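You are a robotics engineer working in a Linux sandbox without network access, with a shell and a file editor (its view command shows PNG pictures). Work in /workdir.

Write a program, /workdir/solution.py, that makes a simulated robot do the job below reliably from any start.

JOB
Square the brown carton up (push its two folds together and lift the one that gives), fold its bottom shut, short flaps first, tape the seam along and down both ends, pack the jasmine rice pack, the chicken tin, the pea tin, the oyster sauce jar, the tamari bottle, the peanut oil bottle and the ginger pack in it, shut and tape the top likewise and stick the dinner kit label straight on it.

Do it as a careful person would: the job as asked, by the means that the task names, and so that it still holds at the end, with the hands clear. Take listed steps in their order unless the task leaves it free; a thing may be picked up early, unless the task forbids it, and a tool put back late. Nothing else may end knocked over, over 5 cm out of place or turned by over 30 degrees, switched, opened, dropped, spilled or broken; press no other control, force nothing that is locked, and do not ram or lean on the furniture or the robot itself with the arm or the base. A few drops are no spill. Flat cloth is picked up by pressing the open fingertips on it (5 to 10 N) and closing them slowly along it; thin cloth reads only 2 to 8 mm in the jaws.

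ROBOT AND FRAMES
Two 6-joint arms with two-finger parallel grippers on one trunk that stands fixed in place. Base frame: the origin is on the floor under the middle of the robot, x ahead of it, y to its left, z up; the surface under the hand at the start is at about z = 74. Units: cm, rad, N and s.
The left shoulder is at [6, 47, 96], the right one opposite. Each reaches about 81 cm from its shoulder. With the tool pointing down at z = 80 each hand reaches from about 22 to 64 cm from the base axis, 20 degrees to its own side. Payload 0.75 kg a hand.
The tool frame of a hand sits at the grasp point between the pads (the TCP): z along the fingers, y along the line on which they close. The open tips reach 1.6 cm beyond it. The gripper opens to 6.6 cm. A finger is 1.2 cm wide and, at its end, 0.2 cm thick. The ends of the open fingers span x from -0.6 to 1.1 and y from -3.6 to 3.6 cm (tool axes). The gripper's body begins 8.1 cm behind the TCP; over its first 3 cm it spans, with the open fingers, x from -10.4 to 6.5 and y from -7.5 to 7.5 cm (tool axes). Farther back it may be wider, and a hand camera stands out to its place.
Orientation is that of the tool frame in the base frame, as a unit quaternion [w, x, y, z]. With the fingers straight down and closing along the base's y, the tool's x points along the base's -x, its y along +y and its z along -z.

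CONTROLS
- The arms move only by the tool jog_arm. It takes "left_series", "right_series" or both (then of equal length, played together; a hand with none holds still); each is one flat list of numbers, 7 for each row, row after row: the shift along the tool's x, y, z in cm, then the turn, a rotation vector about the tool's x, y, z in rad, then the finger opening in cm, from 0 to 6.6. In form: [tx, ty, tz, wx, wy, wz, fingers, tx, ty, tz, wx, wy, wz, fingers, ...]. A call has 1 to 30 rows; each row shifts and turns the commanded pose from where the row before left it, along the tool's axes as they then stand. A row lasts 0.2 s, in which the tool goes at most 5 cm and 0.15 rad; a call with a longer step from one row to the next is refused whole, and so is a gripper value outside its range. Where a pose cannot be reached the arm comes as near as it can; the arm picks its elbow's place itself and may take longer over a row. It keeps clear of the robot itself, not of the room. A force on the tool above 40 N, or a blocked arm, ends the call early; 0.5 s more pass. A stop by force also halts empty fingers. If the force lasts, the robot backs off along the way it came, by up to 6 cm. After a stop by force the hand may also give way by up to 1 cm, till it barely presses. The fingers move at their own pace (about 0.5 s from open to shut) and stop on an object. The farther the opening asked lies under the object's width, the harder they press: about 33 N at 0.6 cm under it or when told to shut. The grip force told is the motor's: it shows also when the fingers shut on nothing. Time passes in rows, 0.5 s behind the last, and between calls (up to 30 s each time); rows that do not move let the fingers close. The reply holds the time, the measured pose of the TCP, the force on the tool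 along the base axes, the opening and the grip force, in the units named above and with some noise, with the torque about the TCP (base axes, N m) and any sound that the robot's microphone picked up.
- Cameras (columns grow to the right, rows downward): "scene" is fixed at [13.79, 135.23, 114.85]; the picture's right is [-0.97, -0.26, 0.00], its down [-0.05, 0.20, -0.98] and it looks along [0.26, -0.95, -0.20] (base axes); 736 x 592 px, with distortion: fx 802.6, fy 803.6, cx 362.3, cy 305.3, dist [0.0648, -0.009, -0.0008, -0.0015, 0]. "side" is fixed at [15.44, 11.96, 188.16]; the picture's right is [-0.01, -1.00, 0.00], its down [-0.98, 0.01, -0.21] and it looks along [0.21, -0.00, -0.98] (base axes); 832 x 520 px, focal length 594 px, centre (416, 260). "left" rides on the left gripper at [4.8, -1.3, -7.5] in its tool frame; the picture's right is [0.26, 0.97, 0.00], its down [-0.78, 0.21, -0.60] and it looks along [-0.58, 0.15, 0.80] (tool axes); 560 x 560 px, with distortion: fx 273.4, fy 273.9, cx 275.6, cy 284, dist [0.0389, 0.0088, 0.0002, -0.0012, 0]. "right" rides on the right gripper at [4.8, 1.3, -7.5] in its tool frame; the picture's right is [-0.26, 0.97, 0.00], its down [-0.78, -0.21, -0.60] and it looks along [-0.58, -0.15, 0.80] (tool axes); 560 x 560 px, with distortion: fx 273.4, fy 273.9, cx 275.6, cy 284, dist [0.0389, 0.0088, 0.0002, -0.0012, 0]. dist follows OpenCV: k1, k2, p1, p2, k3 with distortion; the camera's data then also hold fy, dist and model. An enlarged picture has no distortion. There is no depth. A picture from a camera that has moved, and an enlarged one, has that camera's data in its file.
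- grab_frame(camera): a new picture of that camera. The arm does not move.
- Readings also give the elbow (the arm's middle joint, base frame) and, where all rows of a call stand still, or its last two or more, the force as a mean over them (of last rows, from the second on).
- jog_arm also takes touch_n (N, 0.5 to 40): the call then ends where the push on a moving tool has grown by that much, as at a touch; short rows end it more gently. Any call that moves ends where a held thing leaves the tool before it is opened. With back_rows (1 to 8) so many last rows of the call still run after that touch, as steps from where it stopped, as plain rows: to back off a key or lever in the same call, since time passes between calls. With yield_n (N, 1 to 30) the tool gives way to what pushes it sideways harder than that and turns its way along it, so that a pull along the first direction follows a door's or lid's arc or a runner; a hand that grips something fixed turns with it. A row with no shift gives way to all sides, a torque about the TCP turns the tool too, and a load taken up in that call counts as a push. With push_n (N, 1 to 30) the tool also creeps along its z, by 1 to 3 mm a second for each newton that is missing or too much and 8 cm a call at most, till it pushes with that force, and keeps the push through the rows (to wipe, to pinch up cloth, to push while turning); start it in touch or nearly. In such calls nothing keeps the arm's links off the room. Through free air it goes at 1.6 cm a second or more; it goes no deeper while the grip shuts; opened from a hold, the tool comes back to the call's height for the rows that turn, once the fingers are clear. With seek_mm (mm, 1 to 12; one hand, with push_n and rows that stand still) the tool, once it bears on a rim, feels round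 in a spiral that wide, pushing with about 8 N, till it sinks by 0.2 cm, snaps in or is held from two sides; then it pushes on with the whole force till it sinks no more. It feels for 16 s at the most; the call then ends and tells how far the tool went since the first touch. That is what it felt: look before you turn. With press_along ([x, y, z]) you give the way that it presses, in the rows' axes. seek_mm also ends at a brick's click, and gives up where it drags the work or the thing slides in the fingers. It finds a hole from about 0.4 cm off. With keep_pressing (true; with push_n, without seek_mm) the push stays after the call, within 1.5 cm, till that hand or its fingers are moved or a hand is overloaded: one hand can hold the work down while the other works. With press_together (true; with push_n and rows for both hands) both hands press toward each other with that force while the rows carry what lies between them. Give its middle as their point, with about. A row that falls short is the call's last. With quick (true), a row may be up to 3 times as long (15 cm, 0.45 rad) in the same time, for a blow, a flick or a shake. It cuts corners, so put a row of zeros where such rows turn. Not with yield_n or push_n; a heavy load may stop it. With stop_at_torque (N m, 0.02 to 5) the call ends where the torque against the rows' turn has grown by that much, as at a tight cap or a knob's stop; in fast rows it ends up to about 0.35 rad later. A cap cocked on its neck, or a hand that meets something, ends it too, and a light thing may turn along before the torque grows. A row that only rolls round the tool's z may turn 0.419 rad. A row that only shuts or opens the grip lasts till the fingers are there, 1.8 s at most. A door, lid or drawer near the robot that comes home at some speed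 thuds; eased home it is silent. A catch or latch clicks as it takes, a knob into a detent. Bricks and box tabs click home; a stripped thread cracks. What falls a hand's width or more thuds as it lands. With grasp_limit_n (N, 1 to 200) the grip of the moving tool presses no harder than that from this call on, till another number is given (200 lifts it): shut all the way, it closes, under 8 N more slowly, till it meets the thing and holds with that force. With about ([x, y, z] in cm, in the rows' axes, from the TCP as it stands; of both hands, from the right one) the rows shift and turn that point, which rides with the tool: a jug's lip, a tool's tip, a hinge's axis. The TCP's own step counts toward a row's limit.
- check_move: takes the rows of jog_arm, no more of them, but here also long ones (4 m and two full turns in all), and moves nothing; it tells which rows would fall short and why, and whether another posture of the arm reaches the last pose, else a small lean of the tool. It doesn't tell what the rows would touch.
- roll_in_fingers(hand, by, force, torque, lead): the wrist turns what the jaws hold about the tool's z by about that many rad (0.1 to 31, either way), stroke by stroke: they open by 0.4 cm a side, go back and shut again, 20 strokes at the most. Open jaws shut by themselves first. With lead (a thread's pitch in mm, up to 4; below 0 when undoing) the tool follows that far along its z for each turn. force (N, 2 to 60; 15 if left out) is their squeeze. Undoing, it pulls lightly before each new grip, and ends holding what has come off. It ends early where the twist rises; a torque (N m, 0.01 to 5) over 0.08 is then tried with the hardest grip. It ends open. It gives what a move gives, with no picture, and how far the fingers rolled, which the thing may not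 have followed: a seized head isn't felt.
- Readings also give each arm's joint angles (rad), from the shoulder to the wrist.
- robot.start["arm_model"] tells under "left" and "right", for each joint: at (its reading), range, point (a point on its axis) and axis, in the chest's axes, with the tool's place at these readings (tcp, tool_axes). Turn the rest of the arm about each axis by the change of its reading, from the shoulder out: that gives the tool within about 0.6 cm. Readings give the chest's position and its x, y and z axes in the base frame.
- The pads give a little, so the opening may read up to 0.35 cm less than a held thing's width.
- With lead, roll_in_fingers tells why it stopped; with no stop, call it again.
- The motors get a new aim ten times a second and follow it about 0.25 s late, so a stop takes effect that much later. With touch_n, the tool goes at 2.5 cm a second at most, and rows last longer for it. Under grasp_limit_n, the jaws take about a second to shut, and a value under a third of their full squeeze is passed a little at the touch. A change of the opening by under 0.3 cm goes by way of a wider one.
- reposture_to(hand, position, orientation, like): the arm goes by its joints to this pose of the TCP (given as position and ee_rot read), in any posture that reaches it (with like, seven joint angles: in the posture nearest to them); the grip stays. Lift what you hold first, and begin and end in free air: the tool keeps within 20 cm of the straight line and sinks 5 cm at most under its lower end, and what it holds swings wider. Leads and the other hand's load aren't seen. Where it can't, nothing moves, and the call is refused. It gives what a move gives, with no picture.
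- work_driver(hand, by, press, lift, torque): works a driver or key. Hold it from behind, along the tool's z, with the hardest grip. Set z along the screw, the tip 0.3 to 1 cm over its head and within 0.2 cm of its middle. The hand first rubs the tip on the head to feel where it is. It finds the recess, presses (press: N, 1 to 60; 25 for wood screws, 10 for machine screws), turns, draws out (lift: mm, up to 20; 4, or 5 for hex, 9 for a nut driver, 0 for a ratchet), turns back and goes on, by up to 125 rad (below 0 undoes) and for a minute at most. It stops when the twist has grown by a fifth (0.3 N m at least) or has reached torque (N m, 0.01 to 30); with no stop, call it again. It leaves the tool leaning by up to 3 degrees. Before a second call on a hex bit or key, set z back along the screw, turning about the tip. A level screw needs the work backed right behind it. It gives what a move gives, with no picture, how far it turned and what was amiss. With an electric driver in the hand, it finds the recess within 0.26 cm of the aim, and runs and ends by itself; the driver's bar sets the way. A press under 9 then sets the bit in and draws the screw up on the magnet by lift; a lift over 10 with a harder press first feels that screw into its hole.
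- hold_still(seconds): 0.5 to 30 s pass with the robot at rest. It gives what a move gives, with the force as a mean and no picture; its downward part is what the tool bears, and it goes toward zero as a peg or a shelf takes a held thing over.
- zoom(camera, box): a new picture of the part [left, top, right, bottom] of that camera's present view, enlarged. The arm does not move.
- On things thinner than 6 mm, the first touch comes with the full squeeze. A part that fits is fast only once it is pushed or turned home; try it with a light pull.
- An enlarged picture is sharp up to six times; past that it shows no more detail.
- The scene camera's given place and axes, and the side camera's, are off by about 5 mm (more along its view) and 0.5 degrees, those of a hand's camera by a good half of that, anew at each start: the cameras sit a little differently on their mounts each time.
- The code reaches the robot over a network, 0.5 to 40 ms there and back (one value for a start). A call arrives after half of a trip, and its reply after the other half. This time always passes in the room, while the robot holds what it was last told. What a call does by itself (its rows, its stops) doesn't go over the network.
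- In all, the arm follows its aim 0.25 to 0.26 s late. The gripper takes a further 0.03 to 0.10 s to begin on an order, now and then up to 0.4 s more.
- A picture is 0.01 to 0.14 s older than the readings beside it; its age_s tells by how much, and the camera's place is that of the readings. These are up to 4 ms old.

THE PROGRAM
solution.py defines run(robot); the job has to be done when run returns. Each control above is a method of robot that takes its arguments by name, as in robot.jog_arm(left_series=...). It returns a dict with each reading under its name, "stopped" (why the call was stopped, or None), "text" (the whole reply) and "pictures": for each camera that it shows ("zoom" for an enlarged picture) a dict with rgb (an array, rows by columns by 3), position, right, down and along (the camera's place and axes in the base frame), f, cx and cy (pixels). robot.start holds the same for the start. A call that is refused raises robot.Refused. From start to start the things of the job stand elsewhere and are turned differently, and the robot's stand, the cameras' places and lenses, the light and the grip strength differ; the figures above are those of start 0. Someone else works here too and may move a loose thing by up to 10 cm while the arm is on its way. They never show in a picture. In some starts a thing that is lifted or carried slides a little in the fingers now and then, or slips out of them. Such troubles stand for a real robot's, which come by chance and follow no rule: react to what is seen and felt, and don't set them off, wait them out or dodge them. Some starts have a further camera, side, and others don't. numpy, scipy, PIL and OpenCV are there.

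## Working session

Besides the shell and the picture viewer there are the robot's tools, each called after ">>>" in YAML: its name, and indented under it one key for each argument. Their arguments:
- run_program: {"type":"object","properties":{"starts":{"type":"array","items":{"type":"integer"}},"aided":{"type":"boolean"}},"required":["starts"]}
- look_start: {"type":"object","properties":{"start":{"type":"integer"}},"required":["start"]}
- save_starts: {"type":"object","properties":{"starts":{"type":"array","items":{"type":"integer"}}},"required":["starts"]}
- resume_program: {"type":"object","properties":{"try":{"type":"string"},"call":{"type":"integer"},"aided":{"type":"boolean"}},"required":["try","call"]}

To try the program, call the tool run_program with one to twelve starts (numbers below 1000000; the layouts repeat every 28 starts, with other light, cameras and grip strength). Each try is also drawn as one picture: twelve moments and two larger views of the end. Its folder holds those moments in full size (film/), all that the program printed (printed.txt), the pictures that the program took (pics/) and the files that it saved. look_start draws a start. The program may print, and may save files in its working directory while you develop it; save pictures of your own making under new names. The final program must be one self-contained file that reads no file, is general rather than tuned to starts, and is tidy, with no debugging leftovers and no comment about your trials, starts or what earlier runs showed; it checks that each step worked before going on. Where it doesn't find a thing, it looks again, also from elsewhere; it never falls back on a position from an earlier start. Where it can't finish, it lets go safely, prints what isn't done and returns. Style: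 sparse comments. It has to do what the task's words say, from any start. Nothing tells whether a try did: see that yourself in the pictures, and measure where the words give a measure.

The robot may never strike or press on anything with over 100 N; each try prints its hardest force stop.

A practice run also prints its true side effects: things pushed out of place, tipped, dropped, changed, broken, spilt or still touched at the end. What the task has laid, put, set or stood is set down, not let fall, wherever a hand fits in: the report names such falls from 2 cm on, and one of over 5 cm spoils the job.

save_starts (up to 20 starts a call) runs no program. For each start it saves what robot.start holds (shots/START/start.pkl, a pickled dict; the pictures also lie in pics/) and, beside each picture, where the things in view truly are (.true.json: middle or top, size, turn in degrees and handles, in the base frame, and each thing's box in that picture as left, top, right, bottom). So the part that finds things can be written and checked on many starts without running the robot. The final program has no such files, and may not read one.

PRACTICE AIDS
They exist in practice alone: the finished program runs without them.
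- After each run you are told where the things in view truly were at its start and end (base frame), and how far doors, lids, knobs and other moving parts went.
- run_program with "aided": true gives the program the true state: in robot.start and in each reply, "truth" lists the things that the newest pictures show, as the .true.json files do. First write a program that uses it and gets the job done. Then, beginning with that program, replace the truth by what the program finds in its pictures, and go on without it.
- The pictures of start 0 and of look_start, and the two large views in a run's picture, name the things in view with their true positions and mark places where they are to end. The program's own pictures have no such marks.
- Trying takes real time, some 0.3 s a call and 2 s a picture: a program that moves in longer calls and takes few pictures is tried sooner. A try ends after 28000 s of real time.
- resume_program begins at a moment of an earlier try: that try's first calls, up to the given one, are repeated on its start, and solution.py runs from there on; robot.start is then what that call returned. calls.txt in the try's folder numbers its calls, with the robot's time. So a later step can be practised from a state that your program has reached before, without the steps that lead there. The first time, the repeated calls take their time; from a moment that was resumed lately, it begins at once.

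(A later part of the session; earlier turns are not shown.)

```bash
cd /workdir; for s in 33 28; do echo "== $s"; tail -32 runs/076_start$s/moves.txt | cut -c1-330; done
```

```text
== 33
  sight 261 q0.80 moved 0.4 tape(-0.2,-0.4)-1
262 448.7 tape:1804 run_gun:1745 take_gun:1684 approach:1653 | r (47.1,-41.4,96.1) e(-0.3,-0.3,-0.6) F[-11, 1, -2] g6.57 S=92 bb=90 fb=90 lb=91 rb=93 C(43.5,6.0,87.7) y154 t90
263 451.0 tape:1804 run_gun:1745 take_gun:1687 | r (42.6,-38.5,76.3) e(-0.3,-0.3,-0.4) F[-2, 0, 3] g4.48 S=92 bb=90 fb=90 rb=93 C(43.5,6.0,87.7) y154 t90
264 452.1 tape:1804 run_gun:1745 take_gun:1690 | r (44.4,-38.1,76.8) e(0.3,-0.0,0.1) F[-8, -2, 2] g3.19 S=92 bb=90 fb=90 rb=93 C(43.5,6.0,87.7) y154 t90
265 453.5 tape:1804 run_gun:1745 take_gun:1691 | r (44.4,-38.1,76.7) e(0.3,-0.0,0.0) F[-8, -1, 3] g2.32 S=92 bb=90 fb=90 rb=93 C(43.5,6.0,87.7) y154 t90
266 457.6 tape:1804 run_gun:1745 take_gun:1697 | r (50.7,-39.9,96.4) e(0.3,-0.2,-0.3) F[6, -2, -9] g2.16 R(37.2,-28.4,-10.5)T(37.0,-26.6,-10.2)t93 S=92 bb=90 fb=90 rb=93 C(43.5,6.0,87.7) y154 t90
267 459.1 tape:1804 run_gun:1745 take_gun:1699 | r (50.4,-39.9,113.8) e(-0.1,-0.2,0.1) F[0, 0, -9] g2.14 R(37.0,-28.5,7.0)T(36.6,-26.4,7.2)t93 S=92 bb=90 fb=90 rb=93 C(43.5,6.0,87.7) y154 t90
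268 462.0 tape:1804 run_gun:1746 swing:1731 | r (51.3,-7.3,115.1) e(-0.1,-0.0,0.5) F[-10, -6, -6] g2.14 R(9.0,-0.0,4.5)T(8.9,1.8,4.7)t97 S=92 bb=90 fb=90 rb=93 C(43.5,6.0,87.7) y154 t90
  gun 270 (-0.2,0.4,0.1) (0.3,-5.0,-0.9) sup 0.44  R(8.8,1.6,4.8)T(8.7,2.0,4.7)t97
271 464.5 tape:1804 run_gun:1750 swing:1731 | r (51.8,-7.5,114.3) e(0.1,-0.0,-0.0) F[-7, -4, -8] g2.14 R(9.1,-0.1,4.0)T(8.9,0.1,3.8)t91 S=92 bb=90 fb=90 rb=93 C(43.5,6.0,87.7) y154 t90
  gun 273 (-0.1,0.4,-0.2) (0.1,-5.5,-1.4) sup 0.58  R(9.3,-0.3,3.9)T(9.2,0.2,3.9)t91
274 470.1 tape:1804 run_gun:1752 swing:1731 | r (68.4,-15.7,95.9) e(-0.2,0.0,0.7) F[2, 1, -2] g2.14 R(14.4,-0.5,-2.2)T(14.1,-0.0,-2.0)t92 S=92 bb=90 fb=90 rb=93 C(43.5,6.0,87.7) y154 t90
   -- 275 {'heard': 'rip'}
275 471.2 tape:1804 run_gun:1754 roll:1739 | r (67.0,-15.4,92.0) e(0.3,-0.6,-2.8) F[35, 4, -16] g2.14 R(12.8,-0.7,-5.5)T(12.8,0.0,-5.3)t91 P2+0.9 S=92 bb=90 fb=90 rb=93 C(43.4,6.0,87.7) y154 t90
   !! 276 stopped in row 1 (right hand): the force on the tool passed its limit at 40 N (the readings are from after the stop); the commanded pose is now the measured one
276 472.3 tape:1804 run_gun:1754 roll:1739 | r (66.9,-15.6,91.6) e(0.0,0.0,0.0) F[4, 1, -3] g2.14 R(12.9,-1.1,-6.1)T(12.7,-0.1,-6.2)t90 S=92 bb=89 fb=88 rb=93 C(43.4,5.8,87.7) y154 t90
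277 473.2 tape:1804 run_gun:1754 roll:1739 | r (66.6,-15.4,92.1) e(-0.1,-0.6,-2.7) F[23, 0, -10] g2.19 R(12.5,-1.2,-5.5)T(12.6,-0.0,-5.3)t90 P5-0.1 S=91 bb=89 fb=88 rb=93 C(43.2,5.7,87.6) y153 t90
   -- 278 {'heard': 'rip'}
278 474.0 tape:1804 run_gun:1754 roll:1739 | r (66.3,-14.9,93.4) e(-0.4,-0.2,-1.4) F[13, -2, -10] g2.19 R(11.9,-0.9,-3.6)T(12.5,0.4,-3.5)t90 P6-0.8 S=91 bb=88 fb=87 rb=93 C(42.7,5.8,87.6) y153 t90
279 474.9 tape:1804 run_gun:1754 roll:1739 | r (66.2,-14.7,93.3) e(-0.5,0.1,-2.4) F[18, -2, -15] g2.19 R(11.6,-0.8,-3.2)T(12.5,0.5,-3.4)t90 P6-2.1 S=91 bb=88 fb=87 rb=93 C(42.4,5.9,87.7) y153 t90
280 475.8 tape:1804 run_gun:1754 roll:1739 | r (66.2,-14.5,93.1) e(-0.5,0.3,-3.5) F[26, 0, -18] g2.19 R(11.5,-0.6,-3.3)T(12.4,0.4,-3.3)t89 P6-2.6 S=91 bb=87 fb=86 rb=93 C(42.3,6.1,87.6) y154 t90
   !! 281 stopped in row 2 (right hand): the force on the tool passed its limit at 40 N (the readings are from after the stop); the commanded pose is now the measured one
281 476.9 tape:1804 run_gun:1754 roll:1739 | r (66.2,-14.2,92.9) e(0.0,0.0,0.0) F[1, 1, -2] g2.19 R(11.4,-0.5,-3.8)T(12.5,0.5,-3.7)t89 S=90 bb=87 fb=86 rb=93 C(42.2,6.2,87.6) y154 t90
282 478.2 tape:1804 run_gun:1754 roll:1739 | r (66.1,-14.6,93.5) e(-0.6,0.1,-4.1) F[13, 1, -14] g2.19 R(11.5,-1.1,-2.8)T(12.5,-0.2,-2.7)t89 P6-3.2 S=90 bb=86 fb=86 rb=93 C(42.2,6.2,87.6) y154 t90
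283 479.9 tape:1804 run_gun:1755 swing:1731 | r (68.8,-15.7,98.0) e(0.2,0.0,-3.5) F[11, 3, -14] g2.19 R(14.5,-0.3,0.7)T(15.6,0.8,0.8)t89 S=90 bb=86 fb=85 rb=93 C(42.2,6.2,87.6) y154 t90
   !! 284 stopped in row 2 (right hand): the force on the tool passed its limit at 40 N (the readings are from after the stop); the commanded pose is now the measured one
284 480.8 tape:1804 run_gun:1758 swing:1731 | r (68.4,-15.5,96.5) e(0.0,0.0,0.0) F[-13, -3, -3] g2.19 R(14.2,-0.4,-1.3)T(15.4,0.6,-1.6)t88 S=90 bb=86 fb=84 rb=93 C(42.2,6.2,87.6) y154 t90
   !! 285 stopped in row 4 (right hand): the force on the tool passed its limit at 40 N (the readings are from after the stop); the commanded pose is now the measured one
285 482.0 tape:1804 run_gun:1758 swing:1731 | r (67.6,-14.8,95.1) e(0.0,0.0,0.0) F[-15, -4, -3] g2.19 R(13.3,-0.5,-3.1)T(14.5,0.6,-3.3)t87 S=90 bb=85 fb=84 rb=93 C(42.2,6.2,87.6) y154 t90
   !! 286 stopped in row 6 (right hand): the force on the tool passed its limit at 40 N (the readings are from after the stop); the commanded pose is now the measured one
286 483.6 tape:1804 run_gun:1758 swing:1731 | r (67.8,-15.2,95.4) e(0.0,0.0,0.0) F[-8, -1, -3] g2.19 R(13.7,-0.7,-2.8)T(14.8,0.4,-3.1)t87 S=90 bb=84 fb=84 rb=93 C(42.2,6.1,87.6) y154 t90
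FAIL 7 tape the bottom Trouble('a hand is held up') [('swing', 1731), ('move', 519), ('move', 675), ('follow', 652), ('tries', 26)]
== 28
340 578.7 tape:1804 run_gun:1745 take_gun:1687 | r (40.3,-38.0,76.0) e(-0.1,-0.3,-0.7) F[0, -2, 12] g4.49 S=92 bb=90 fb=90 rb=93 C(48.1,3.8,87.6) y146 t90
341 579.8 tape:1804 run_gun:1745 take_gun:1690 | r (41.7,-37.5,76.5) e(0.0,0.0,-0.2) F[-8, -2, 3] g3.17 S=92 bb=90 fb=90 rb=93 C(48.1,3.8,87.6) y146 t90
342 580.7 tape:1804 run_gun:1745 take_gun:1691 | r (41.8,-37.5,76.6) e(0.1,0.0,-0.1) F[-8, -2, 5] g2.25 S=92 bb=90 fb=90 rb=93 C(48.1,3.8,87.6) y146 t90
343 584.8 tape:1804 run_gun:1745 take_gun:1697 | r (48.3,-37.2,95.5) e(0.1,-0.0,-1.3) F[6, 0, -10] g2.17 R(33.7,-21.8,-11.7)T(33.6,-21.5,-12.2)t91 S=92 bb=90 fb=90 rb=93 C(48.1,3.8,87.6) y146 t90
344 586.4 tape:1804 run_gun:1745 take_gun:1699 | r (48.5,-37.0,113.4) e(0.3,0.2,-0.4) F[1, -1, -8] g2.17 R(33.9,-21.3,6.4)T(33.9,-21.2,6.0)t92 S=92 bb=90 fb=90 rb=93 C(48.1,3.8,87.6) y146 t90
345 588.9 tape:1804 run_gun:1746 swing:1731 | r (53.8,-9.8,114.3) e(0.1,0.5,-0.3) F[-9, -7, -5] g2.17 R(8.9,0.3,3.7)T(8.9,1.0,3.3)t94 S=92 bb=90 fb=90 rb=93 C(48.1,3.8,87.6) y146 t90
  gun 347 (0.5,-0.2,-0.4) (0.0,-2.4,0.6) sup 0.29  R(8.8,0.8,3.3)T(8.7,0.9,3.4)t94
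348 591.5 tape:1804 run_gun:1750 swing:1731 | r (54.2,-9.6,114.2) e(0.5,0.3,-0.9) F[-5, -5, -6] g2.17 R(9.1,0.1,3.1)T(9.0,0.3,3.2)t91 S=92 bb=90 fb=90 rb=93 C(48.1,3.8,87.6) y146 t90
  gun 350 (0.4,-0.2,-0.4) (-0.1,-2.7,0.2) sup 0.32  R(9.3,0.1,3.3)T(9.1,0.1,3.2)t91
351 597.0 tape:1804 run_gun:1752 swing:1731 | r (69.8,-21.3,95.9) e(0.1,-0.1,-0.1) F[2, 1, 0] g2.17 R(14.7,-0.4,-3.0)T(14.2,-0.3,-2.8)t92 S=92 bb=90 fb=90 rb=93 C(48.1,3.8,87.6) y146 t90
352 598.2 tape:1804 run_gun:1754 roll:1739 | r (67.4,-19.2,92.6) e(-0.6,0.8,-3.0) F[21, 4, -14] g2.17 R(11.3,-0.6,-5.6)T(12.6,0.2,-5.4)t91 P2-1.5 S=92 bb=90 fb=90 rb=93 C(46.8,4.5,87.6) y144 t90
353 598.9 tape:1804 run_gun:1754 roll:1739 | r (66.8,-18.8,91.8) e(-1.2,1.2,-3.8) F[27, 6, -19] g2.17 R(10.5,-0.8,-6.1)T(12.6,0.0,-5.7)t90 P4-4.3 S=92 bb=90 fb=90 lb=91 rb=92 C(46.1,5.0,87.6) y144 t90
354 599.6 tape:1804 run_gun:1754 roll:1739 | r (66.8,-18.5,92.0) e(-1.2,1.5,-3.6) F[25, 6, -19] g2.17 R(10.4,-0.4,-6.1)T(12.7,0.3,-6.2)t91 P6-5.9 S=92 bb=90 fb=90 lb=90 rb=92 C(45.9,5.1,87.6) y144 t90
355 600.5 tape:1804 run_gun:1754 roll:1739 | r (66.8,-18.5,91.6) e(-1.2,1.5,-4.9) F[22, 6, -22] g2.17 R(10.3,-0.4,-6.2)T(12.6,0.4,-6.0)t90 P6-6.1 S=92 bb=90 fb=90 lb=90 rb=92 C(45.9,5.1,87.6) y144 t90
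   !! 356 stopped in row 2 (right hand): the arm was blocked; the commanded pose is now the measured one
356 601.6 tape:1804 run_gun:1754 roll:1739 | r (66.7,-18.5,91.4) e(0.0,0.0,0.0) F[1, 0, -1] g2.17 R(10.3,-0.6,-6.6)T(12.7,0.3,-6.5)t89 S=92 bb=90 fb=90 lb=90 rb=92 C(45.8,5.2,87.6) y144 t90
357 602.9 tape:1804 run_gun:1754 roll:1739 | r (67.0,-19.1,92.0) e(-1.0,0.9,-5.4) F[14, 3, -20] g2.17 R(10.7,-1.2,-5.5)T(13.3,-0.5,-5.2)t88 P6-5.0 S=92 bb=90 fb=90 lb=90 rb=92 C(45.8,5.2,87.6) y144 t90
   !! 358 stopped in row 2 (right hand): the force on the tool passed its limit at 40 N (the readings are from after the stop); the commanded pose is now the measured one
358 603.9 tape:1804 run_gun:1754 roll:1739 | r (66.9,-18.8,91.7) e(0.0,0.0,0.0) F[-2, 0, -3] g2.17 R(10.6,-1.1,-5.8)T(13.0,-0.2,-5.8)t88 S=92 bb=90 fb=90 lb=90 rb=92 C(45.8,5.2,87.6) y144 t90
   !! 359 stopped in row 4 (right hand): the arm was blocked; the commanded pose is now the measured one
359 605.7 tape:1804 run_gun:1754 roll:1739 | r (67.0,-19.0,91.9) e(0.0,0.0,0.0) F[-2, 0, -2] g2.17 R(10.7,-1.3,-5.6)T(13.1,-0.4,-5.4)t88 S=92 bb=90 fb=90 lb=90 rb=92 C(45.8,5.2,87.6) y144 t90
360 607.9 tape:1804 run_gun:1754 roll:1739 | r (67.2,-19.1,92.7) e(-0.8,0.9,-5.7) F[15, 4, -20] g2.17 R(10.9,-1.0,-4.9)T(13.4,-0.3,-4.7)t89 P6-3.7 S=92 bb=90 fb=90 lb=90 rb=92 C(45.8,5.2,87.6) y144 t90
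   !! 361 stopped in row 6 (right hand): the arm was blocked; the commanded pose is now the measured one
361 609.7 tape:1804 run_gun:1755 swing:1731 | r (69.9,-21.3,95.3) e(0.0,0.0,0.0) F[4, 0, -2] g2.17 R(14.5,-0.6,-2.9)T(16.9,0.1,-2.7)t88 S=92 bb=90 fb=90 lb=90 rb=92 C(45.8,5.2,87.6) y144 t90
362 611.8 tape:1804 run_gun:1755 swing:1731 | r (69.9,-20.9,96.1) e(0.1,0.2,-6.2) F[17, 4, -20] g2.17 R(14.2,-0.6,-1.5)T(16.7,0.3,-1.4)t88 S=92 bb=90 fb=90 lb=90 rb=92 C(45.8,5.2,87.6) y144 t90
   !! 363 stopped in row 2 (right hand): the force on the tool passed its limit at 40 N (the readings are from after the stop); the commanded pose is now the measured one
363 612.7 tape:1804 run_gun:1750 swing:1731 | r (69.5,-20.8,94.6) e(0.0,0.0,0.0) F[-11, -2, -2] g2.17 R(13.9,-0.7,-3.5)T(16.4,0.2,-3.6)t87 S=92 bb=90 fb=90 lb=90 rb=92 C(45.8,5.2,87.6) y144 t90
   !! 364 stopped in row 4 (right hand): the force on the tool passed its limit at 40 N (the readings are from after the stop); the commanded pose is now the measured one
364 613.9 tape:1804 run_gun:1750 swing:1731 | r (69.0,-20.4,93.9) e(0.0,0.0,0.0) F[-13, -2, -3] g2.17 R(13.4,-1.0,-4.6)T(15.9,-0.0,-4.5)t86 S=92 bb=90 fb=90 lb=90 rb=92 C(45.8,5.2,87.6) y144 t90
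   !! 365 stopped in row 5 (right hand): the force on the tool passed its limit at 40 N (the readings are from after the stop); the commanded pose is now the measured one
365 615.4 tape:1804 run_gun:1750 swing:1731 | r (69.3,-20.7,94.2) e(0.0,0.0,0.0) F[-5, -2, -2] g2.17 R(13.8,-0.8,-4.5)T(16.3,-0.0,-4.5)t86 S=92 bb=90 fb=90 lb=90 rb=92 C(45.8,5.2,87.6) y144 t90
FAIL 7 tape the bottom Trouble('a hand is held up') [('swing', 1731), ('move', 519), ('move', 675), ('follow', 652), ('tries', 26)]
```

```bash
cd /workdir; ls runs/076_start33 | grep -v '^p[0-9]' | head -40; ls runs/076_start33/film; cat src/b_shapes.py | head -170
```

```text
calls.txt
film
film.png
log.txt
m1.pk
m2.pk
m3.pk
m4.pk
m5.pk
m6.pk
m7.pk
moves.txt
pics
printed.txt
solution.py
v_0079_jasm.jpg
v_0082_jasm.jpg
v_0094_pea.jpg
v_0097_pea.jpg
v_0108_oyst.jpg
v_0111_oyst.jpg
v_0122_tama.jpg
v_0125_tama.jpg
v_0136_pean.jpg
v_0139_pean.jpg
v_0152_ging.jpg
v_0155_ging.jpg
v_0167_carton.jpg
v_0176_carton.jpg
v_0194_carton.jpg
v_0206_carton.jpg
v_0222_carton.jpg
v_0243_carton.jpg
v_0256_carton.jpg
v_0261_tape.jpg
v_0270_gun.jpg
v_0273_gun.jpg
v_0287_fail.jpg
00_0s.png
01_21s.png
02_47s.png
03_70s.png
04_98s.png
05_130s.png
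06_168s.png
07_213s.png
08_266s.png
09_316s.png
10_397s.png
11_484s.png
# ---- Shapes ----

class Part:
    """A box between two corners in a frame, or the upright cylinder in that box."""

    def __init__(self, frame, low, high, colour=None, curved=False):
        low, high = vec(*low), vec(*high)
        self.frame = frame @ pose((low + high) / 2)
        self.half = np.abs(high - low) / 2
        self.colour, self.curved = colour, curved

    def moved(self, T):
        return Part(T @ self.frame, -self.half, self.half, self.colour, self.curved)

    def edges(self, eye, step):
        """Points along the edges and outlines, and their directions, scaled to the half sizes."""
        def along(axis):
            count = int(round(2 * self.half[axis] / step))
            return np.outer((np.arange(count) + 0.5) / max(count, 1) * 2 - 1, np.eye(3)[axis])

        if self.curved:
            a = np.linspace(0, 360, int(max(10, 6 * self.half[0] / step)), endpoint=False)
            ring = np.column_stack([cos(a), sin(a), 0 * a])
            side = unit(np.cross(Z, apply(inv(self.frame), eye)))
            lines = [(ring + s * Z, np.cross(Z, ring)) for s in (-1, 1)] + [(along(2) + s * side, Z) for s in (-1, 1)]
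        else:
            lines = [(along(k) + np.roll((0, s, t), k), np.eye(3)[k]) for k in range(3) for s in (-1, 1) for t in (-1, 1)]
        return np.vstack([p for p, _ in lines]), np.vstack([np.broadcast_to(d, p.shape) for p, d in lines])

    def depths(self, eye, rays):
        """How far along each ray it meets the part."""
        o, d = apply(inv(self.frame), eye) / self.half, rays @ self.frame[:3, :3] / self.half + 1e-9
        near, far = (-np.sign(d) - o) / d, (np.sign(d) - o) / d
        if self.curved:
            a, b, c = ((u * v)[..., :2].sum(-1) for u, v in ((d, d), (d, o), (o, o)))
            square = b * b - a * (c - 1)
            root = np.sign(square) * np.sqrt(np.abs(square))
            near[:, 0], far[:, 0] = (-b - root) / a, (-b + root) / a
        near, far = near.max(1), far.min(1)
        return np.where((near < far) & (near > 0), near, np.inf)


def drum(frame, radius, bottom, top, colour):
    return Part(frame, (-radius, -radius, bottom), (radius, radius, top), colour, True)


def cast(parts, eye, rays):
    """The index of the part that each ray meets first (-1 for none), and how far along."""
    depths = np.array([np.full(len(rays), 1e6)] + [part.depths(eye, rays) for part in parts])
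    return depths.argmin(0) - 1, depths.min(0)


def clearances(these, those):
    """Lower bounds of the distances from a set of parts to each of some others."""
    least = np.full(len(those), 6.0)
    if not these or not those:
        return least
    A, a = np.array([p.frame for p in these]), np.array([p.half for p in these])
    B, b = np.array([p.frame for p in those]), np.array([p.half for p in those])
    i, j = np.nonzero(norm(A[:, None, :3, 3] - B[:, :3, 3]) - norm(a)[:, None] - norm(b) < 6)
    if not len(i):
        return least
    u, v = A[i, :3, :3].swapaxes(1, 2), B[j, :3, :3].swapaxes(1, 2)
    between = (A[i, :3, 3] - B[j, :3, 3])[:, None]
    mixed = np.cross(u[:, :, None], v[:, None]).reshape(-1, 9, 3)
    axes = unit(np.concatenate([u, v, mixed, between, between * (1, 1, 0)], 1) + 1e-6)
    gaps = np.abs((axes * between).sum(-1))
    for own, half, curved in ((u, a[i], [these[k].curved for k in i]), (v, b[j], [those[k].curved for k in j])):
        spans = np.abs(axes @ own.swapaxes(1, 2)) * half[:, None]
        gaps -= spans[..., 2] + np.where(np.array(curved)[:, None], norm(spans[..., :2]), spans[..., :2].sum(-1))
    np.minimum.at(least, j, gaps.max(1))
    return least


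def clearance(these, those):
    return clearances(these, those).min(initial=6)


def hand_parts(T, gap):
    slices = ((-0.6, 1, 0.6, 1.6, 0), (-1.2, 1.5, 1.4, 0, -2), (-2, 2.1, 2.2, -2, -4), (-2.8, 2.8, 2.5, -4, -7.7))
    fingers = [Part(T, (back, s * gap / 2, top), (front, s * (gap / 2 + thick), bottom))
               for s in (-1, 1) for back, front, thick, top, bottom in slices]
    return fingers + [Part(T, (-3.6, -7.5, -7.7), (3, 7.5, -10.6)), Part(T, (3, -3.5, -7.6), (7.5, 3.5, -12)),
                      Part(T, (-10.9, -2.5, -10.6), (3.5, 2.5, -14.6)), drum(T, 4, -23, -10.6, None)]


def arm_parts(side, q, gap):
    T, points, axes = chain(side, q)
    links = [drum(pose(points[k], aim(points[k + 1] - points[k], axes[1])), 4, start, 33, None) for k, start in ((1, 16), (2, -4))]
    return hand_parts(T, gap) + links


def block(low, high):
    return Part(np.eye(4), low, high)


FURNITURE = [block((-30, -70, 60), (18.7, 70, 84)), block((20, -120, 60), (120, 120, TABLE))]
FURNITURE += [drum(pose(SHOULDER[side]), 8, -14, 4, None) for side in SIDES]
OUTSKIRTS = [block((65, -120, TABLE), (120, 120, 110))] + [block((15, 58 * s, TABLE), (65, 120 * s, 88)) for s in (-1, 1)]
UNSEEN = block((20, -70, TABLE), (90, 70, 86))

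FAR, LEFT, NEAR, RIGHT = range(4)
BOARD = 0.32


class Carton:
    """The frame lies in the middle of the walls, x along the long ones, z toward the upper flaps."""

    def __init__(self, frame, corner=90.0, upper=(0, 0, 0, 0), lower=0.0):
        self.frame, self.corner, self.upper, self.lower = frame, corner, vec(*upper), lower

    @staticmethod
    def lying(x, y, yaw, corner=2.0):
        middle = pose((0, -8 * cos(corner), BOARD + 8 * sin(corner)), np.column_stack([Y, -Z, -X]))
        return Carton(spot(x, y, TABLE, yaw) @ middle, corner)

    def become(self, other):
        vars(self).update(vars(other))

    @property
    def top(self):
        return self.frame @ shift(0, 0, 5.6)

    @property
    def yaw(self):
        return bearing(self.frame[:3, 0])

    @property
    def bed(self):
        """The spot on the table under the lowest wall while the carton lies."""
        return spot(*self.wall(LEFT)[:2, 3], TABLE, self.yaw - 90)

    def wall(self, k):
        """The middle of a wall, x pointing out."""
        short = spot(11, 0, 0, self.corner - 90)
        long = spot(8 * cos(self.corner), 8 * sin(self.corner), 0, 90)
        return self.frame @ turn(Z, 180 * (k // 2)) @ (long if k % 2 else short) @ shift(BOARD / 2, 0, 0)

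    def flap(self, k, angle, end=1):
        """The middle of a flap's crease, z along the flap when it is folded in by the angle."""
        return self.wall(k) @ turn(X, 90 - 90 * end) @ shift(0, 0, 5.6 if k % 2 else 5.25) @ turn(Y, -angle)

    def parts(self):
        parts, t = [], BOARD / 2
        for k in range(4):
            w, h = (11, 5.6) if k % 2 else (8, 5.25)
            parts.append(Part(self.wall(k), (-t, -w, -h), (t, w, h), 'brown'))
            for frame in (self.flap(k, self.upper[k]), self.flap(k, self.lower, -1)):
                parts.append(Part(frame, (-t, 0.3 - w, 0), (t, w - 0.3, 7.97), 'brown'))
        return parts


def pack_shape(length, width, height, colour):
    return lambda T: [Part(T, (-length / 2, -width / 2, 0), (length / 2, width / 2, height), colour)]


def round_shape(*bands):
    """Bands of (radius, top, colour) from the foot up."""
    bottoms = [0] + [top for _, top, _ in bands]
    return lambda T: [drum(T, radius, bottom, top, colour) for bottom, (radius, top, colour) in zip(bottoms, bands)]


def gun_shape(T):
    roll = T @ shift(4.15, 1.1, 0)
    return [drum(roll, 5.25, 0.5, 5.2, 'amber'), drum(roll, 3.6, 5.2, 5.3, 'red'),
            Part(T, (-15.35, -2.7, 1.6), (-2, -0.7, 4.2), 'red'), drum(T @ shift(14.1, -5, 0), 1.25, 0.3, 5.5, 'black')]


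def tape_shape(T):
    """The tape on the gun, from the roll to the roller."""
```

View /workdir/runs/076_start33/film.png

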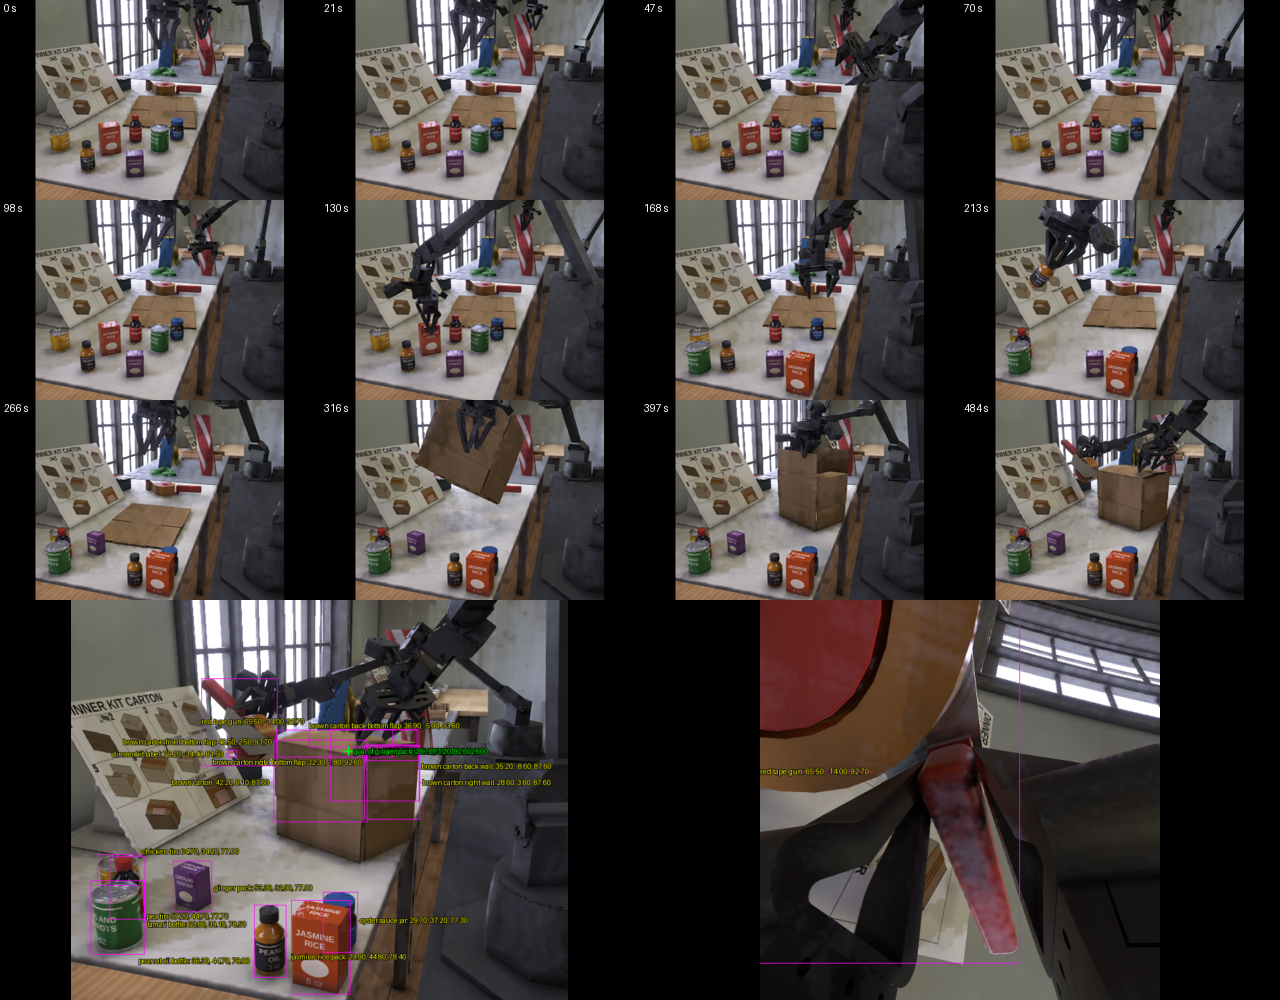

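```bash
cd /workdir; cat dev/hook.py; cat dev/extra.py; cat build.py; sed -n 272,280p runs/076_start33/calls.txt | cut -c1-600
```

```text
# ======== development harness ========
import pickle, os, sys, time, traceback
np.set_printoptions(precision=1, suppress=True, linewidth=250)
_LOG = open('log.txt', 'w'); _CALLS = open('moves.txt', 'w')
def log(*a): print(*a, file=_LOG, flush=True); print(*a, file=_CALLS, flush=True)
def fmt(v): return '(' + ','.join('%.1f' % x for x in v) + ')'
class _Robot:
    def __init__(s, robot): s.r = robot; s.start = robot.start; s.Refused = robot.Refused; s.n = 0; s.truth = {}; s.now = {}; s.last = robot.start; s.see(robot.start)
    def see(s, r): s.now = {t['name']: t for t in r.get('truth') or []}; s.truth.update(s.now)
    def __getattr__(s, name):
        def call(**k):
            s.n += 1; r = getattr(s.r, name)(**k); s.see(r)
            if name in ('jog_arm', 'hold_still'): s.last = r
            if r['stopped']: log('   !!', s.n, r['stopped'])
            extra = {a: b for a, b in r.items() if a not in ('stopped', 'text', 'time', 'chest position', 'chest axes', 'pictures', 'truth', 'taken', 'stops so far') and 'stopped' not in a and not a.startswith(('left_', 'right_'))}
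            extra = {a: b for a, b in extra.items() if 'joints allow' not in a}
            if extra and name != 'zoom': (log if set(extra) - {'heard'} or 'thud' in str(extra) else lambda *a: print(*a, file=_CALLS))('   --', s.n, extra)
            return r
        return call
def _where(): return ' '.join(f'{f.name}:{f.lineno}' for f in traceback.extract_stack()[:-2] if f.filename == __file__ and f.lineno > _FIRST and f.lineno < _LAST and f.name not in ('run', '<lambda>', 'attempt'))
def _state():
    o = []
    for n, t in R.now.items():
        if 'now' in t and 'carton' in n: o.append('S=%.0f' % (180 - t['now'] if 'back' in n else t['now']) if 'wall' in n else ''.join(w[0] for w in n.split()[2:4]) + '=%.0f' % t['now'] if abs(t['now']) > 1.5 else '')
    t = R.now.get('brown carton')
    return ' '.join(sorted(set(o))) + (f" C{fmt(t['centre'])} y{t['yaw']:g} t{t['tilt']:g}" if t else '')
def _wrap(owner, name):
    def deco(f):
        old = getattr(owner, name) if owner else globals()[name]
        new = lambda *a, **k: f(old, *a, **k)
        setattr(owner, name, new) if owner else globals().__setitem__(name, new)
    return deco
@_wrap(Hands, 'play')
def _(old, c, tracks, *a, **k):
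    try: return old(c, tracks, *a, **k)
    finally:
        print(R.n, R.last['time'], _where(), *[f"| {a.side[0]} {fmt(a.at[:3,3])} e{fmt(a.lag)} F{np.round(R.last[a.side+'_contact_force']).astype(int).tolist()} g{a.gap}{_feel(a)}" for a in tracks], _state(), file=_CALLS, flush=True)
        for a, t in tracks.items():
            if np.abs(t[-1] - a.reading).max() > 1.5 and not R.last['stopped']: log('   branch', R.n, t[-1], a.reading)
class _P(pickle.Pickler):
    def persistent_id(s, o): return o.__name__ if isinstance(o, type) and globals().get(o.__name__) is o else 'R' if o is R else None
class _U(pickle.Unpickler):
    def persistent_load(s, n): return globals()[n]
def _dump(name, o): _P(open(name + '.pk', 'wb')).dump(o)
def _pstate(p): return {**vars(p), 'rgb': cv2.imencode('.jpg', p.rgb[..., ::-1], [1, 97])[1], 'clear': cv2.imencode('.png', p.clear)[1]}
def _pset(p, d): vars(p).update(d, rgb=np.ascontiguousarray(cv2.imdecode(d['rgb'], 1)[..., ::-1]), clear=cv2.imdecode(d['clear'], 0))
Picture.__getstate__, Picture.__setstate__ = _pstate, _pset
_SEEN = []; _FITS = []; _ALL = []
@_wrap(Cell, 'picture')
def _(old, c, *a, **k):
    p = old(c, *a, **k); p.n = R.n; p.truth = dict(R.now); p.where = _where(); _SEEN[:] = [p]; _dump(f'p{R.n:04d}', p); return p
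@_wrap(None, 'fit')
def _(old, *a, **k):
    r = old(*a, **k); _FITS[:] = [r]; _ALL.append(r); return r
_Q = [0]
@_wrap(None, 'refine')
def _(old, *a, **k):
    r = old(*a, **k); _Q[0] = r[1]; return r
def _draw(name, parts):
    p = _SEEN[0]; im = p.rgb[..., ::-1].copy()
    for u in Outline(p, parts, 2).pixels: cv2.circle(im, tuple(np.rint(u).astype(int).tolist()), 1, (0, 255, 0), -1)
    cv2.putText(im, f'{START} {R.n} {name}', (5, 25), 0, .8, (0, 255, 255), 2); cv2.imwrite(f'v_{R.n:04d}_{name}.jpg', im)
def _off(th):
    n = {'tape gun': 'red tape gun', 'label feeder': 'dinner kit label'}.get(th.name, th.name); t = R.truth.get(n)
    if not t or th.frame is None: return f'{th.name[:4]} ?'
    c = th.frame @ shift(0, 0, 0 if 'label' in n else 2.9 if 'gun' in n else th.height / 2)
    return f"{th.name[:4]}{fmt(c[:2,3]-t['centre'][:2])}" + ('' if th.round else '%.0f' % wrap(bearing(th.frame[:3, 0]) - t['yaw'] - 90 * ('label' in n), 180)) + (f" TILT{t['tilt']}" if t['tilt'] > 3 else '')
def _coff(c):
    t = R.now.get('brown carton')
    return f"at{fmt(c.carton.frame[:2,3])} y{c.carton.yaw:.0f} S{c.carton.corner:.0f} {c.carton.upper.round().astype(int).tolist()} " + (f"err{fmt(c.carton.wall(LEFT)[:3,3]-t['centre'])}{wrap(c.carton.yaw-t['yaw'],180):.0f}" if t else '')
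@_wrap(Cell, 'measure')
def _(old, c, *a, **k):
    try: return old(c, *a, **k)
    finally: log('  measure', R.n, 'sup %.2f/%d' % _FITS[0][1:] if _FITS else '', _coff(c), '|', _state().split(' C(')[0]); _SEEN and _draw('carton', c.carton.parts())
@_wrap(Cell, 'sight')
def _(old, c, th, *a, **k):
    r = old(c, th, *a, **k); (log if r > 1 else lambda *a: print(*a, file=_CALLS))('  sight', R.n, 'q%.2f moved %.1f' % (_Q[0], r), _off(th)); _draw(th.name[:4].strip(), th.parts()); return r
@_wrap(Cell, 'calibrate')
def _(old, c):
    try: return old(c)
    finally: log('  calibrate sup %.2f' % _FITS[0][1], fmt(c.left.errors[:6]), fmt(c.right.errors[:6]), c.carton and _coff(c))
@_wrap(None, 'gauge_gun')
def _(old, c, *a, **k):
    try: return old(c, *a, **k)
    finally:
        _draw('gun', tape_shape(c.right.at @ c.right.hold) + c.carton.parts()); H = c.right.hold @ GUN_GRASP; log('  gun', R.n, fmt(H[:3, 3]), fmt(np.degrees(rotvec(H[:3, :3]))), 'sup %.2f' % _FITS[0][1], _feel(c.right))
@_wrap(None, 'place')
def _(old, *a, **k):
    th = next(x for x in a if isinstance(x, Arm)).held; r = old(*a, **k); log('  placed', R.n, fmt(th.frame[:2, 3]), _off(th)); return r
@_wrap(None, 'let_go')
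def _(old, c, *a, **k):
    e = sys.exc_info()[1]; e and log('  RETRY', R.n, str(e)[:90], [(x.name, x.lineno) for x in traceback.extract_tb(e.__traceback__) if _FIRST < x.lineno < _LAST][1:]); e and snap('retry', (42, 10, 85), 35); return old(c, *a, **k)
@_wrap(None, 'tape_shares')
def _(old, c, *a, **k):
    r = old(c, *a, **k); log('  tape', R.n, np.round(r, 2).tolist()); return r
@_wrap(None, 'label')
def _(old, c, *a, **k):
    try: return old(c, *a, **k)
    finally: t = R.truth.get('dinner kit label'); log('  label', [(fmt(f[0]), round(f[1], 2)) for f in _ALL[-3:]], t and (fmt(apply(inv(c.carton.top), t['centre'])), t['yaw'], t['tilt']), c.carton.yaw, _state())
def _roller(a):
    t, b = R.now.get('red tape gun'), R.now.get('brown carton'); G = a.at @ a.hold; c = a.hands.carton
    if not t or not b: return ''
    u, v = unit(apply(G, (0, 0, 2.9)) - apply(G, (-9.35, -1.7, 2.9))), unit(np.array(t['centre']) - t['handles'][0]); Q = rot(np.cross(u, v)) @ G[:3, :3]
    yaw = c.yaw + wrap(b['yaw'] - c.yaw, 180); side = np.sign(apply(inv(c.frame), b['centre'])[1]); T = spot(*b['centre'], yaw) @ shift(-8 * side * cos(c.corner), -8.16 * side, 5.6)
    return 'T' + fmt(apply(inv(T), t['centre'] + Q @ (14.1, -5, 0))) + 't%d' % t['tilt']
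def _feel(a):
    c = a.hands
    return (' R' + fmt(apply(inv(c.carton.top), (a.at @ a.hold @ ROLLER)[:3, 3])) + _roller(a) if a.held is c.gun else '') + _feel2(a)
def _feel2(a):
    if not a.push.any(): return ''
    J = jacobian(a.side, a.reading); n = unit(a.push); j = (J.T @ np.r_[n, np.cross(a.at[:3, :3] @ a.point, n)] / 100 * GIVE / DRAG)
    d = (a.q - a.offset(a.q) - a.reading + a.trim + 0 * DRAG * a.drag) / DRAG
    return ' P%.0f%+.1f' % (norm(a.push), j @ d / (j @ j))
def snap(name, at=None, size=22, cam='scene'):
    p = R.r.start['pictures'].get(cam) or _CAMS[cam]; d = np.array(at) - p['position']; z = d @ p['along']; u = p['cx'] + p['f'] * (d @ p['right']) / z; v = p['cy'] + p['f'] * (d @ p['down']) / z; s = p['f'] * size / z; H, W = p['rgb'].shape[:2]
    im = R.zoom(camera=cam, box=[max(0, u - s), max(0, v - s * H / W), min(W, u + s), min(H, v + s * H / W)])['pictures']['zoom']['rgb'][..., ::-1].copy()
    cv2.putText(im, f'{START} {R.n} {name}', (5, 25), 0, .8, (0, 255, 255), 2); cv2.imwrite(f'v_{R.n:04d}_{name}.jpg', im)
START = int(os.getcwd().split('start')[-1]) if 'start' in os.getcwd() else -1
def run(robot):
    global R, _CAMS
    R = _Robot(robot); first = 0; t0 = time.time(); _CAMS = robot.start.get('pictures')
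    if robot.start['time'] > 0: first, R.n, R.truth, _CAMS, cell = _U(open(f'/workdir/runs/{RESUME[START]}.pk', 'rb')).load()
    else: cell = Cell(R)
    for o, fresh in zip([cell, *cell.arms], (lambda c: [c, *c.arms])(Cell(R))): vars(o).update({k: v for k, v in vars(fresh).items() if k not in vars(o)})
    for k, (name, step) in list(enumerate(steps(cell)))[first:STOP]:
        try: attempt(cell, step)
        except Exception as e:
            log('FAIL', k, name, repr(e), [(x.name, x.lineno) for x in traceback.extract_tb(e.__traceback__) if x.lineno < _LAST][-5:]); snap('fail', (42, 0, 85), 35); return
        cell.wait(.5); _dump(f'm{k+1}', (k + 1, R.n, R.truth, _CAMS, cell)); log(f'# m{k+1} call {R.n} t {R.last["time"]:.0f} real {time.time()-t0:.0f} {name}')
        if k == 0:
            log('  front', cell.front, 'edge', cell.edge, *map(_off, cell.things))
            pickle.dump({'edge': cell.edge, 'front': cell.front, **{t.name: t.frame for t in cell.things}}, open(f'/workdir/data/lay{START%28}.pkl', 'wb'))
    log('DONE')
@_wrap(None, 'peel_label')
def _(old, c, *a, **k):
    r = old(c, *a, **k); c.picture(c.right); snap('peeled', c.right.at[:3, 3] - 8 * Z, 20); return r
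@_wrap(Cell, 'flaps_down')
def _(old, c, p, flaps, others):
    n = len(_ALL); r = old(c, p, flaps, others); e = [(f[1] - .5) * f[2] / len(p) for f in _ALL[n:]]; log('  flaps', R.n, r, [round(a - b) for a, b in zip(e[::2], e[1::2])], _state().split(' C(')[0]); return r
"""python3 build.py [final | STOP [try/mark ...]]"""
import glob,sys
def source(): return '\n\n'.join(open(f).read().rstrip('\n')+'\n' for f in sorted(glob.glob('/workdir/src/?_*.py')))
if __name__=='__main__':
    s=source(); open('/workdir/dev/prog.py','w').write(s); a=sys.argv[1:] or ['99']
    if a[0]!='final':
        first=s[:s.index('# ---- Looking')].count('\n'); R={int(m.split('start')[1].split('/')[0]):m for m in a[1:]}
        s+=f'\n_FIRST, _LAST, STOP, RESUME = {first}, {s.count(chr(10))+1}, {a[0]}, {R}\n'+open('/workdir/dev/hook.py').read()+open('/workdir/dev/extra.py').read()
    compile(s,'s','exec'); open('/workdir/solution.py','w').write(s)
272 465.5 s hold_still
273 465.5 s grab_frame
274 470.1 s jog_arm
275 471.2 s jog_arm
276 472.3 s jog_arm
277 473.2 s jog_arm
278 474.0 s jog_arm
279 474.9 s jog_arm
280 475.8 s jog_arm
```

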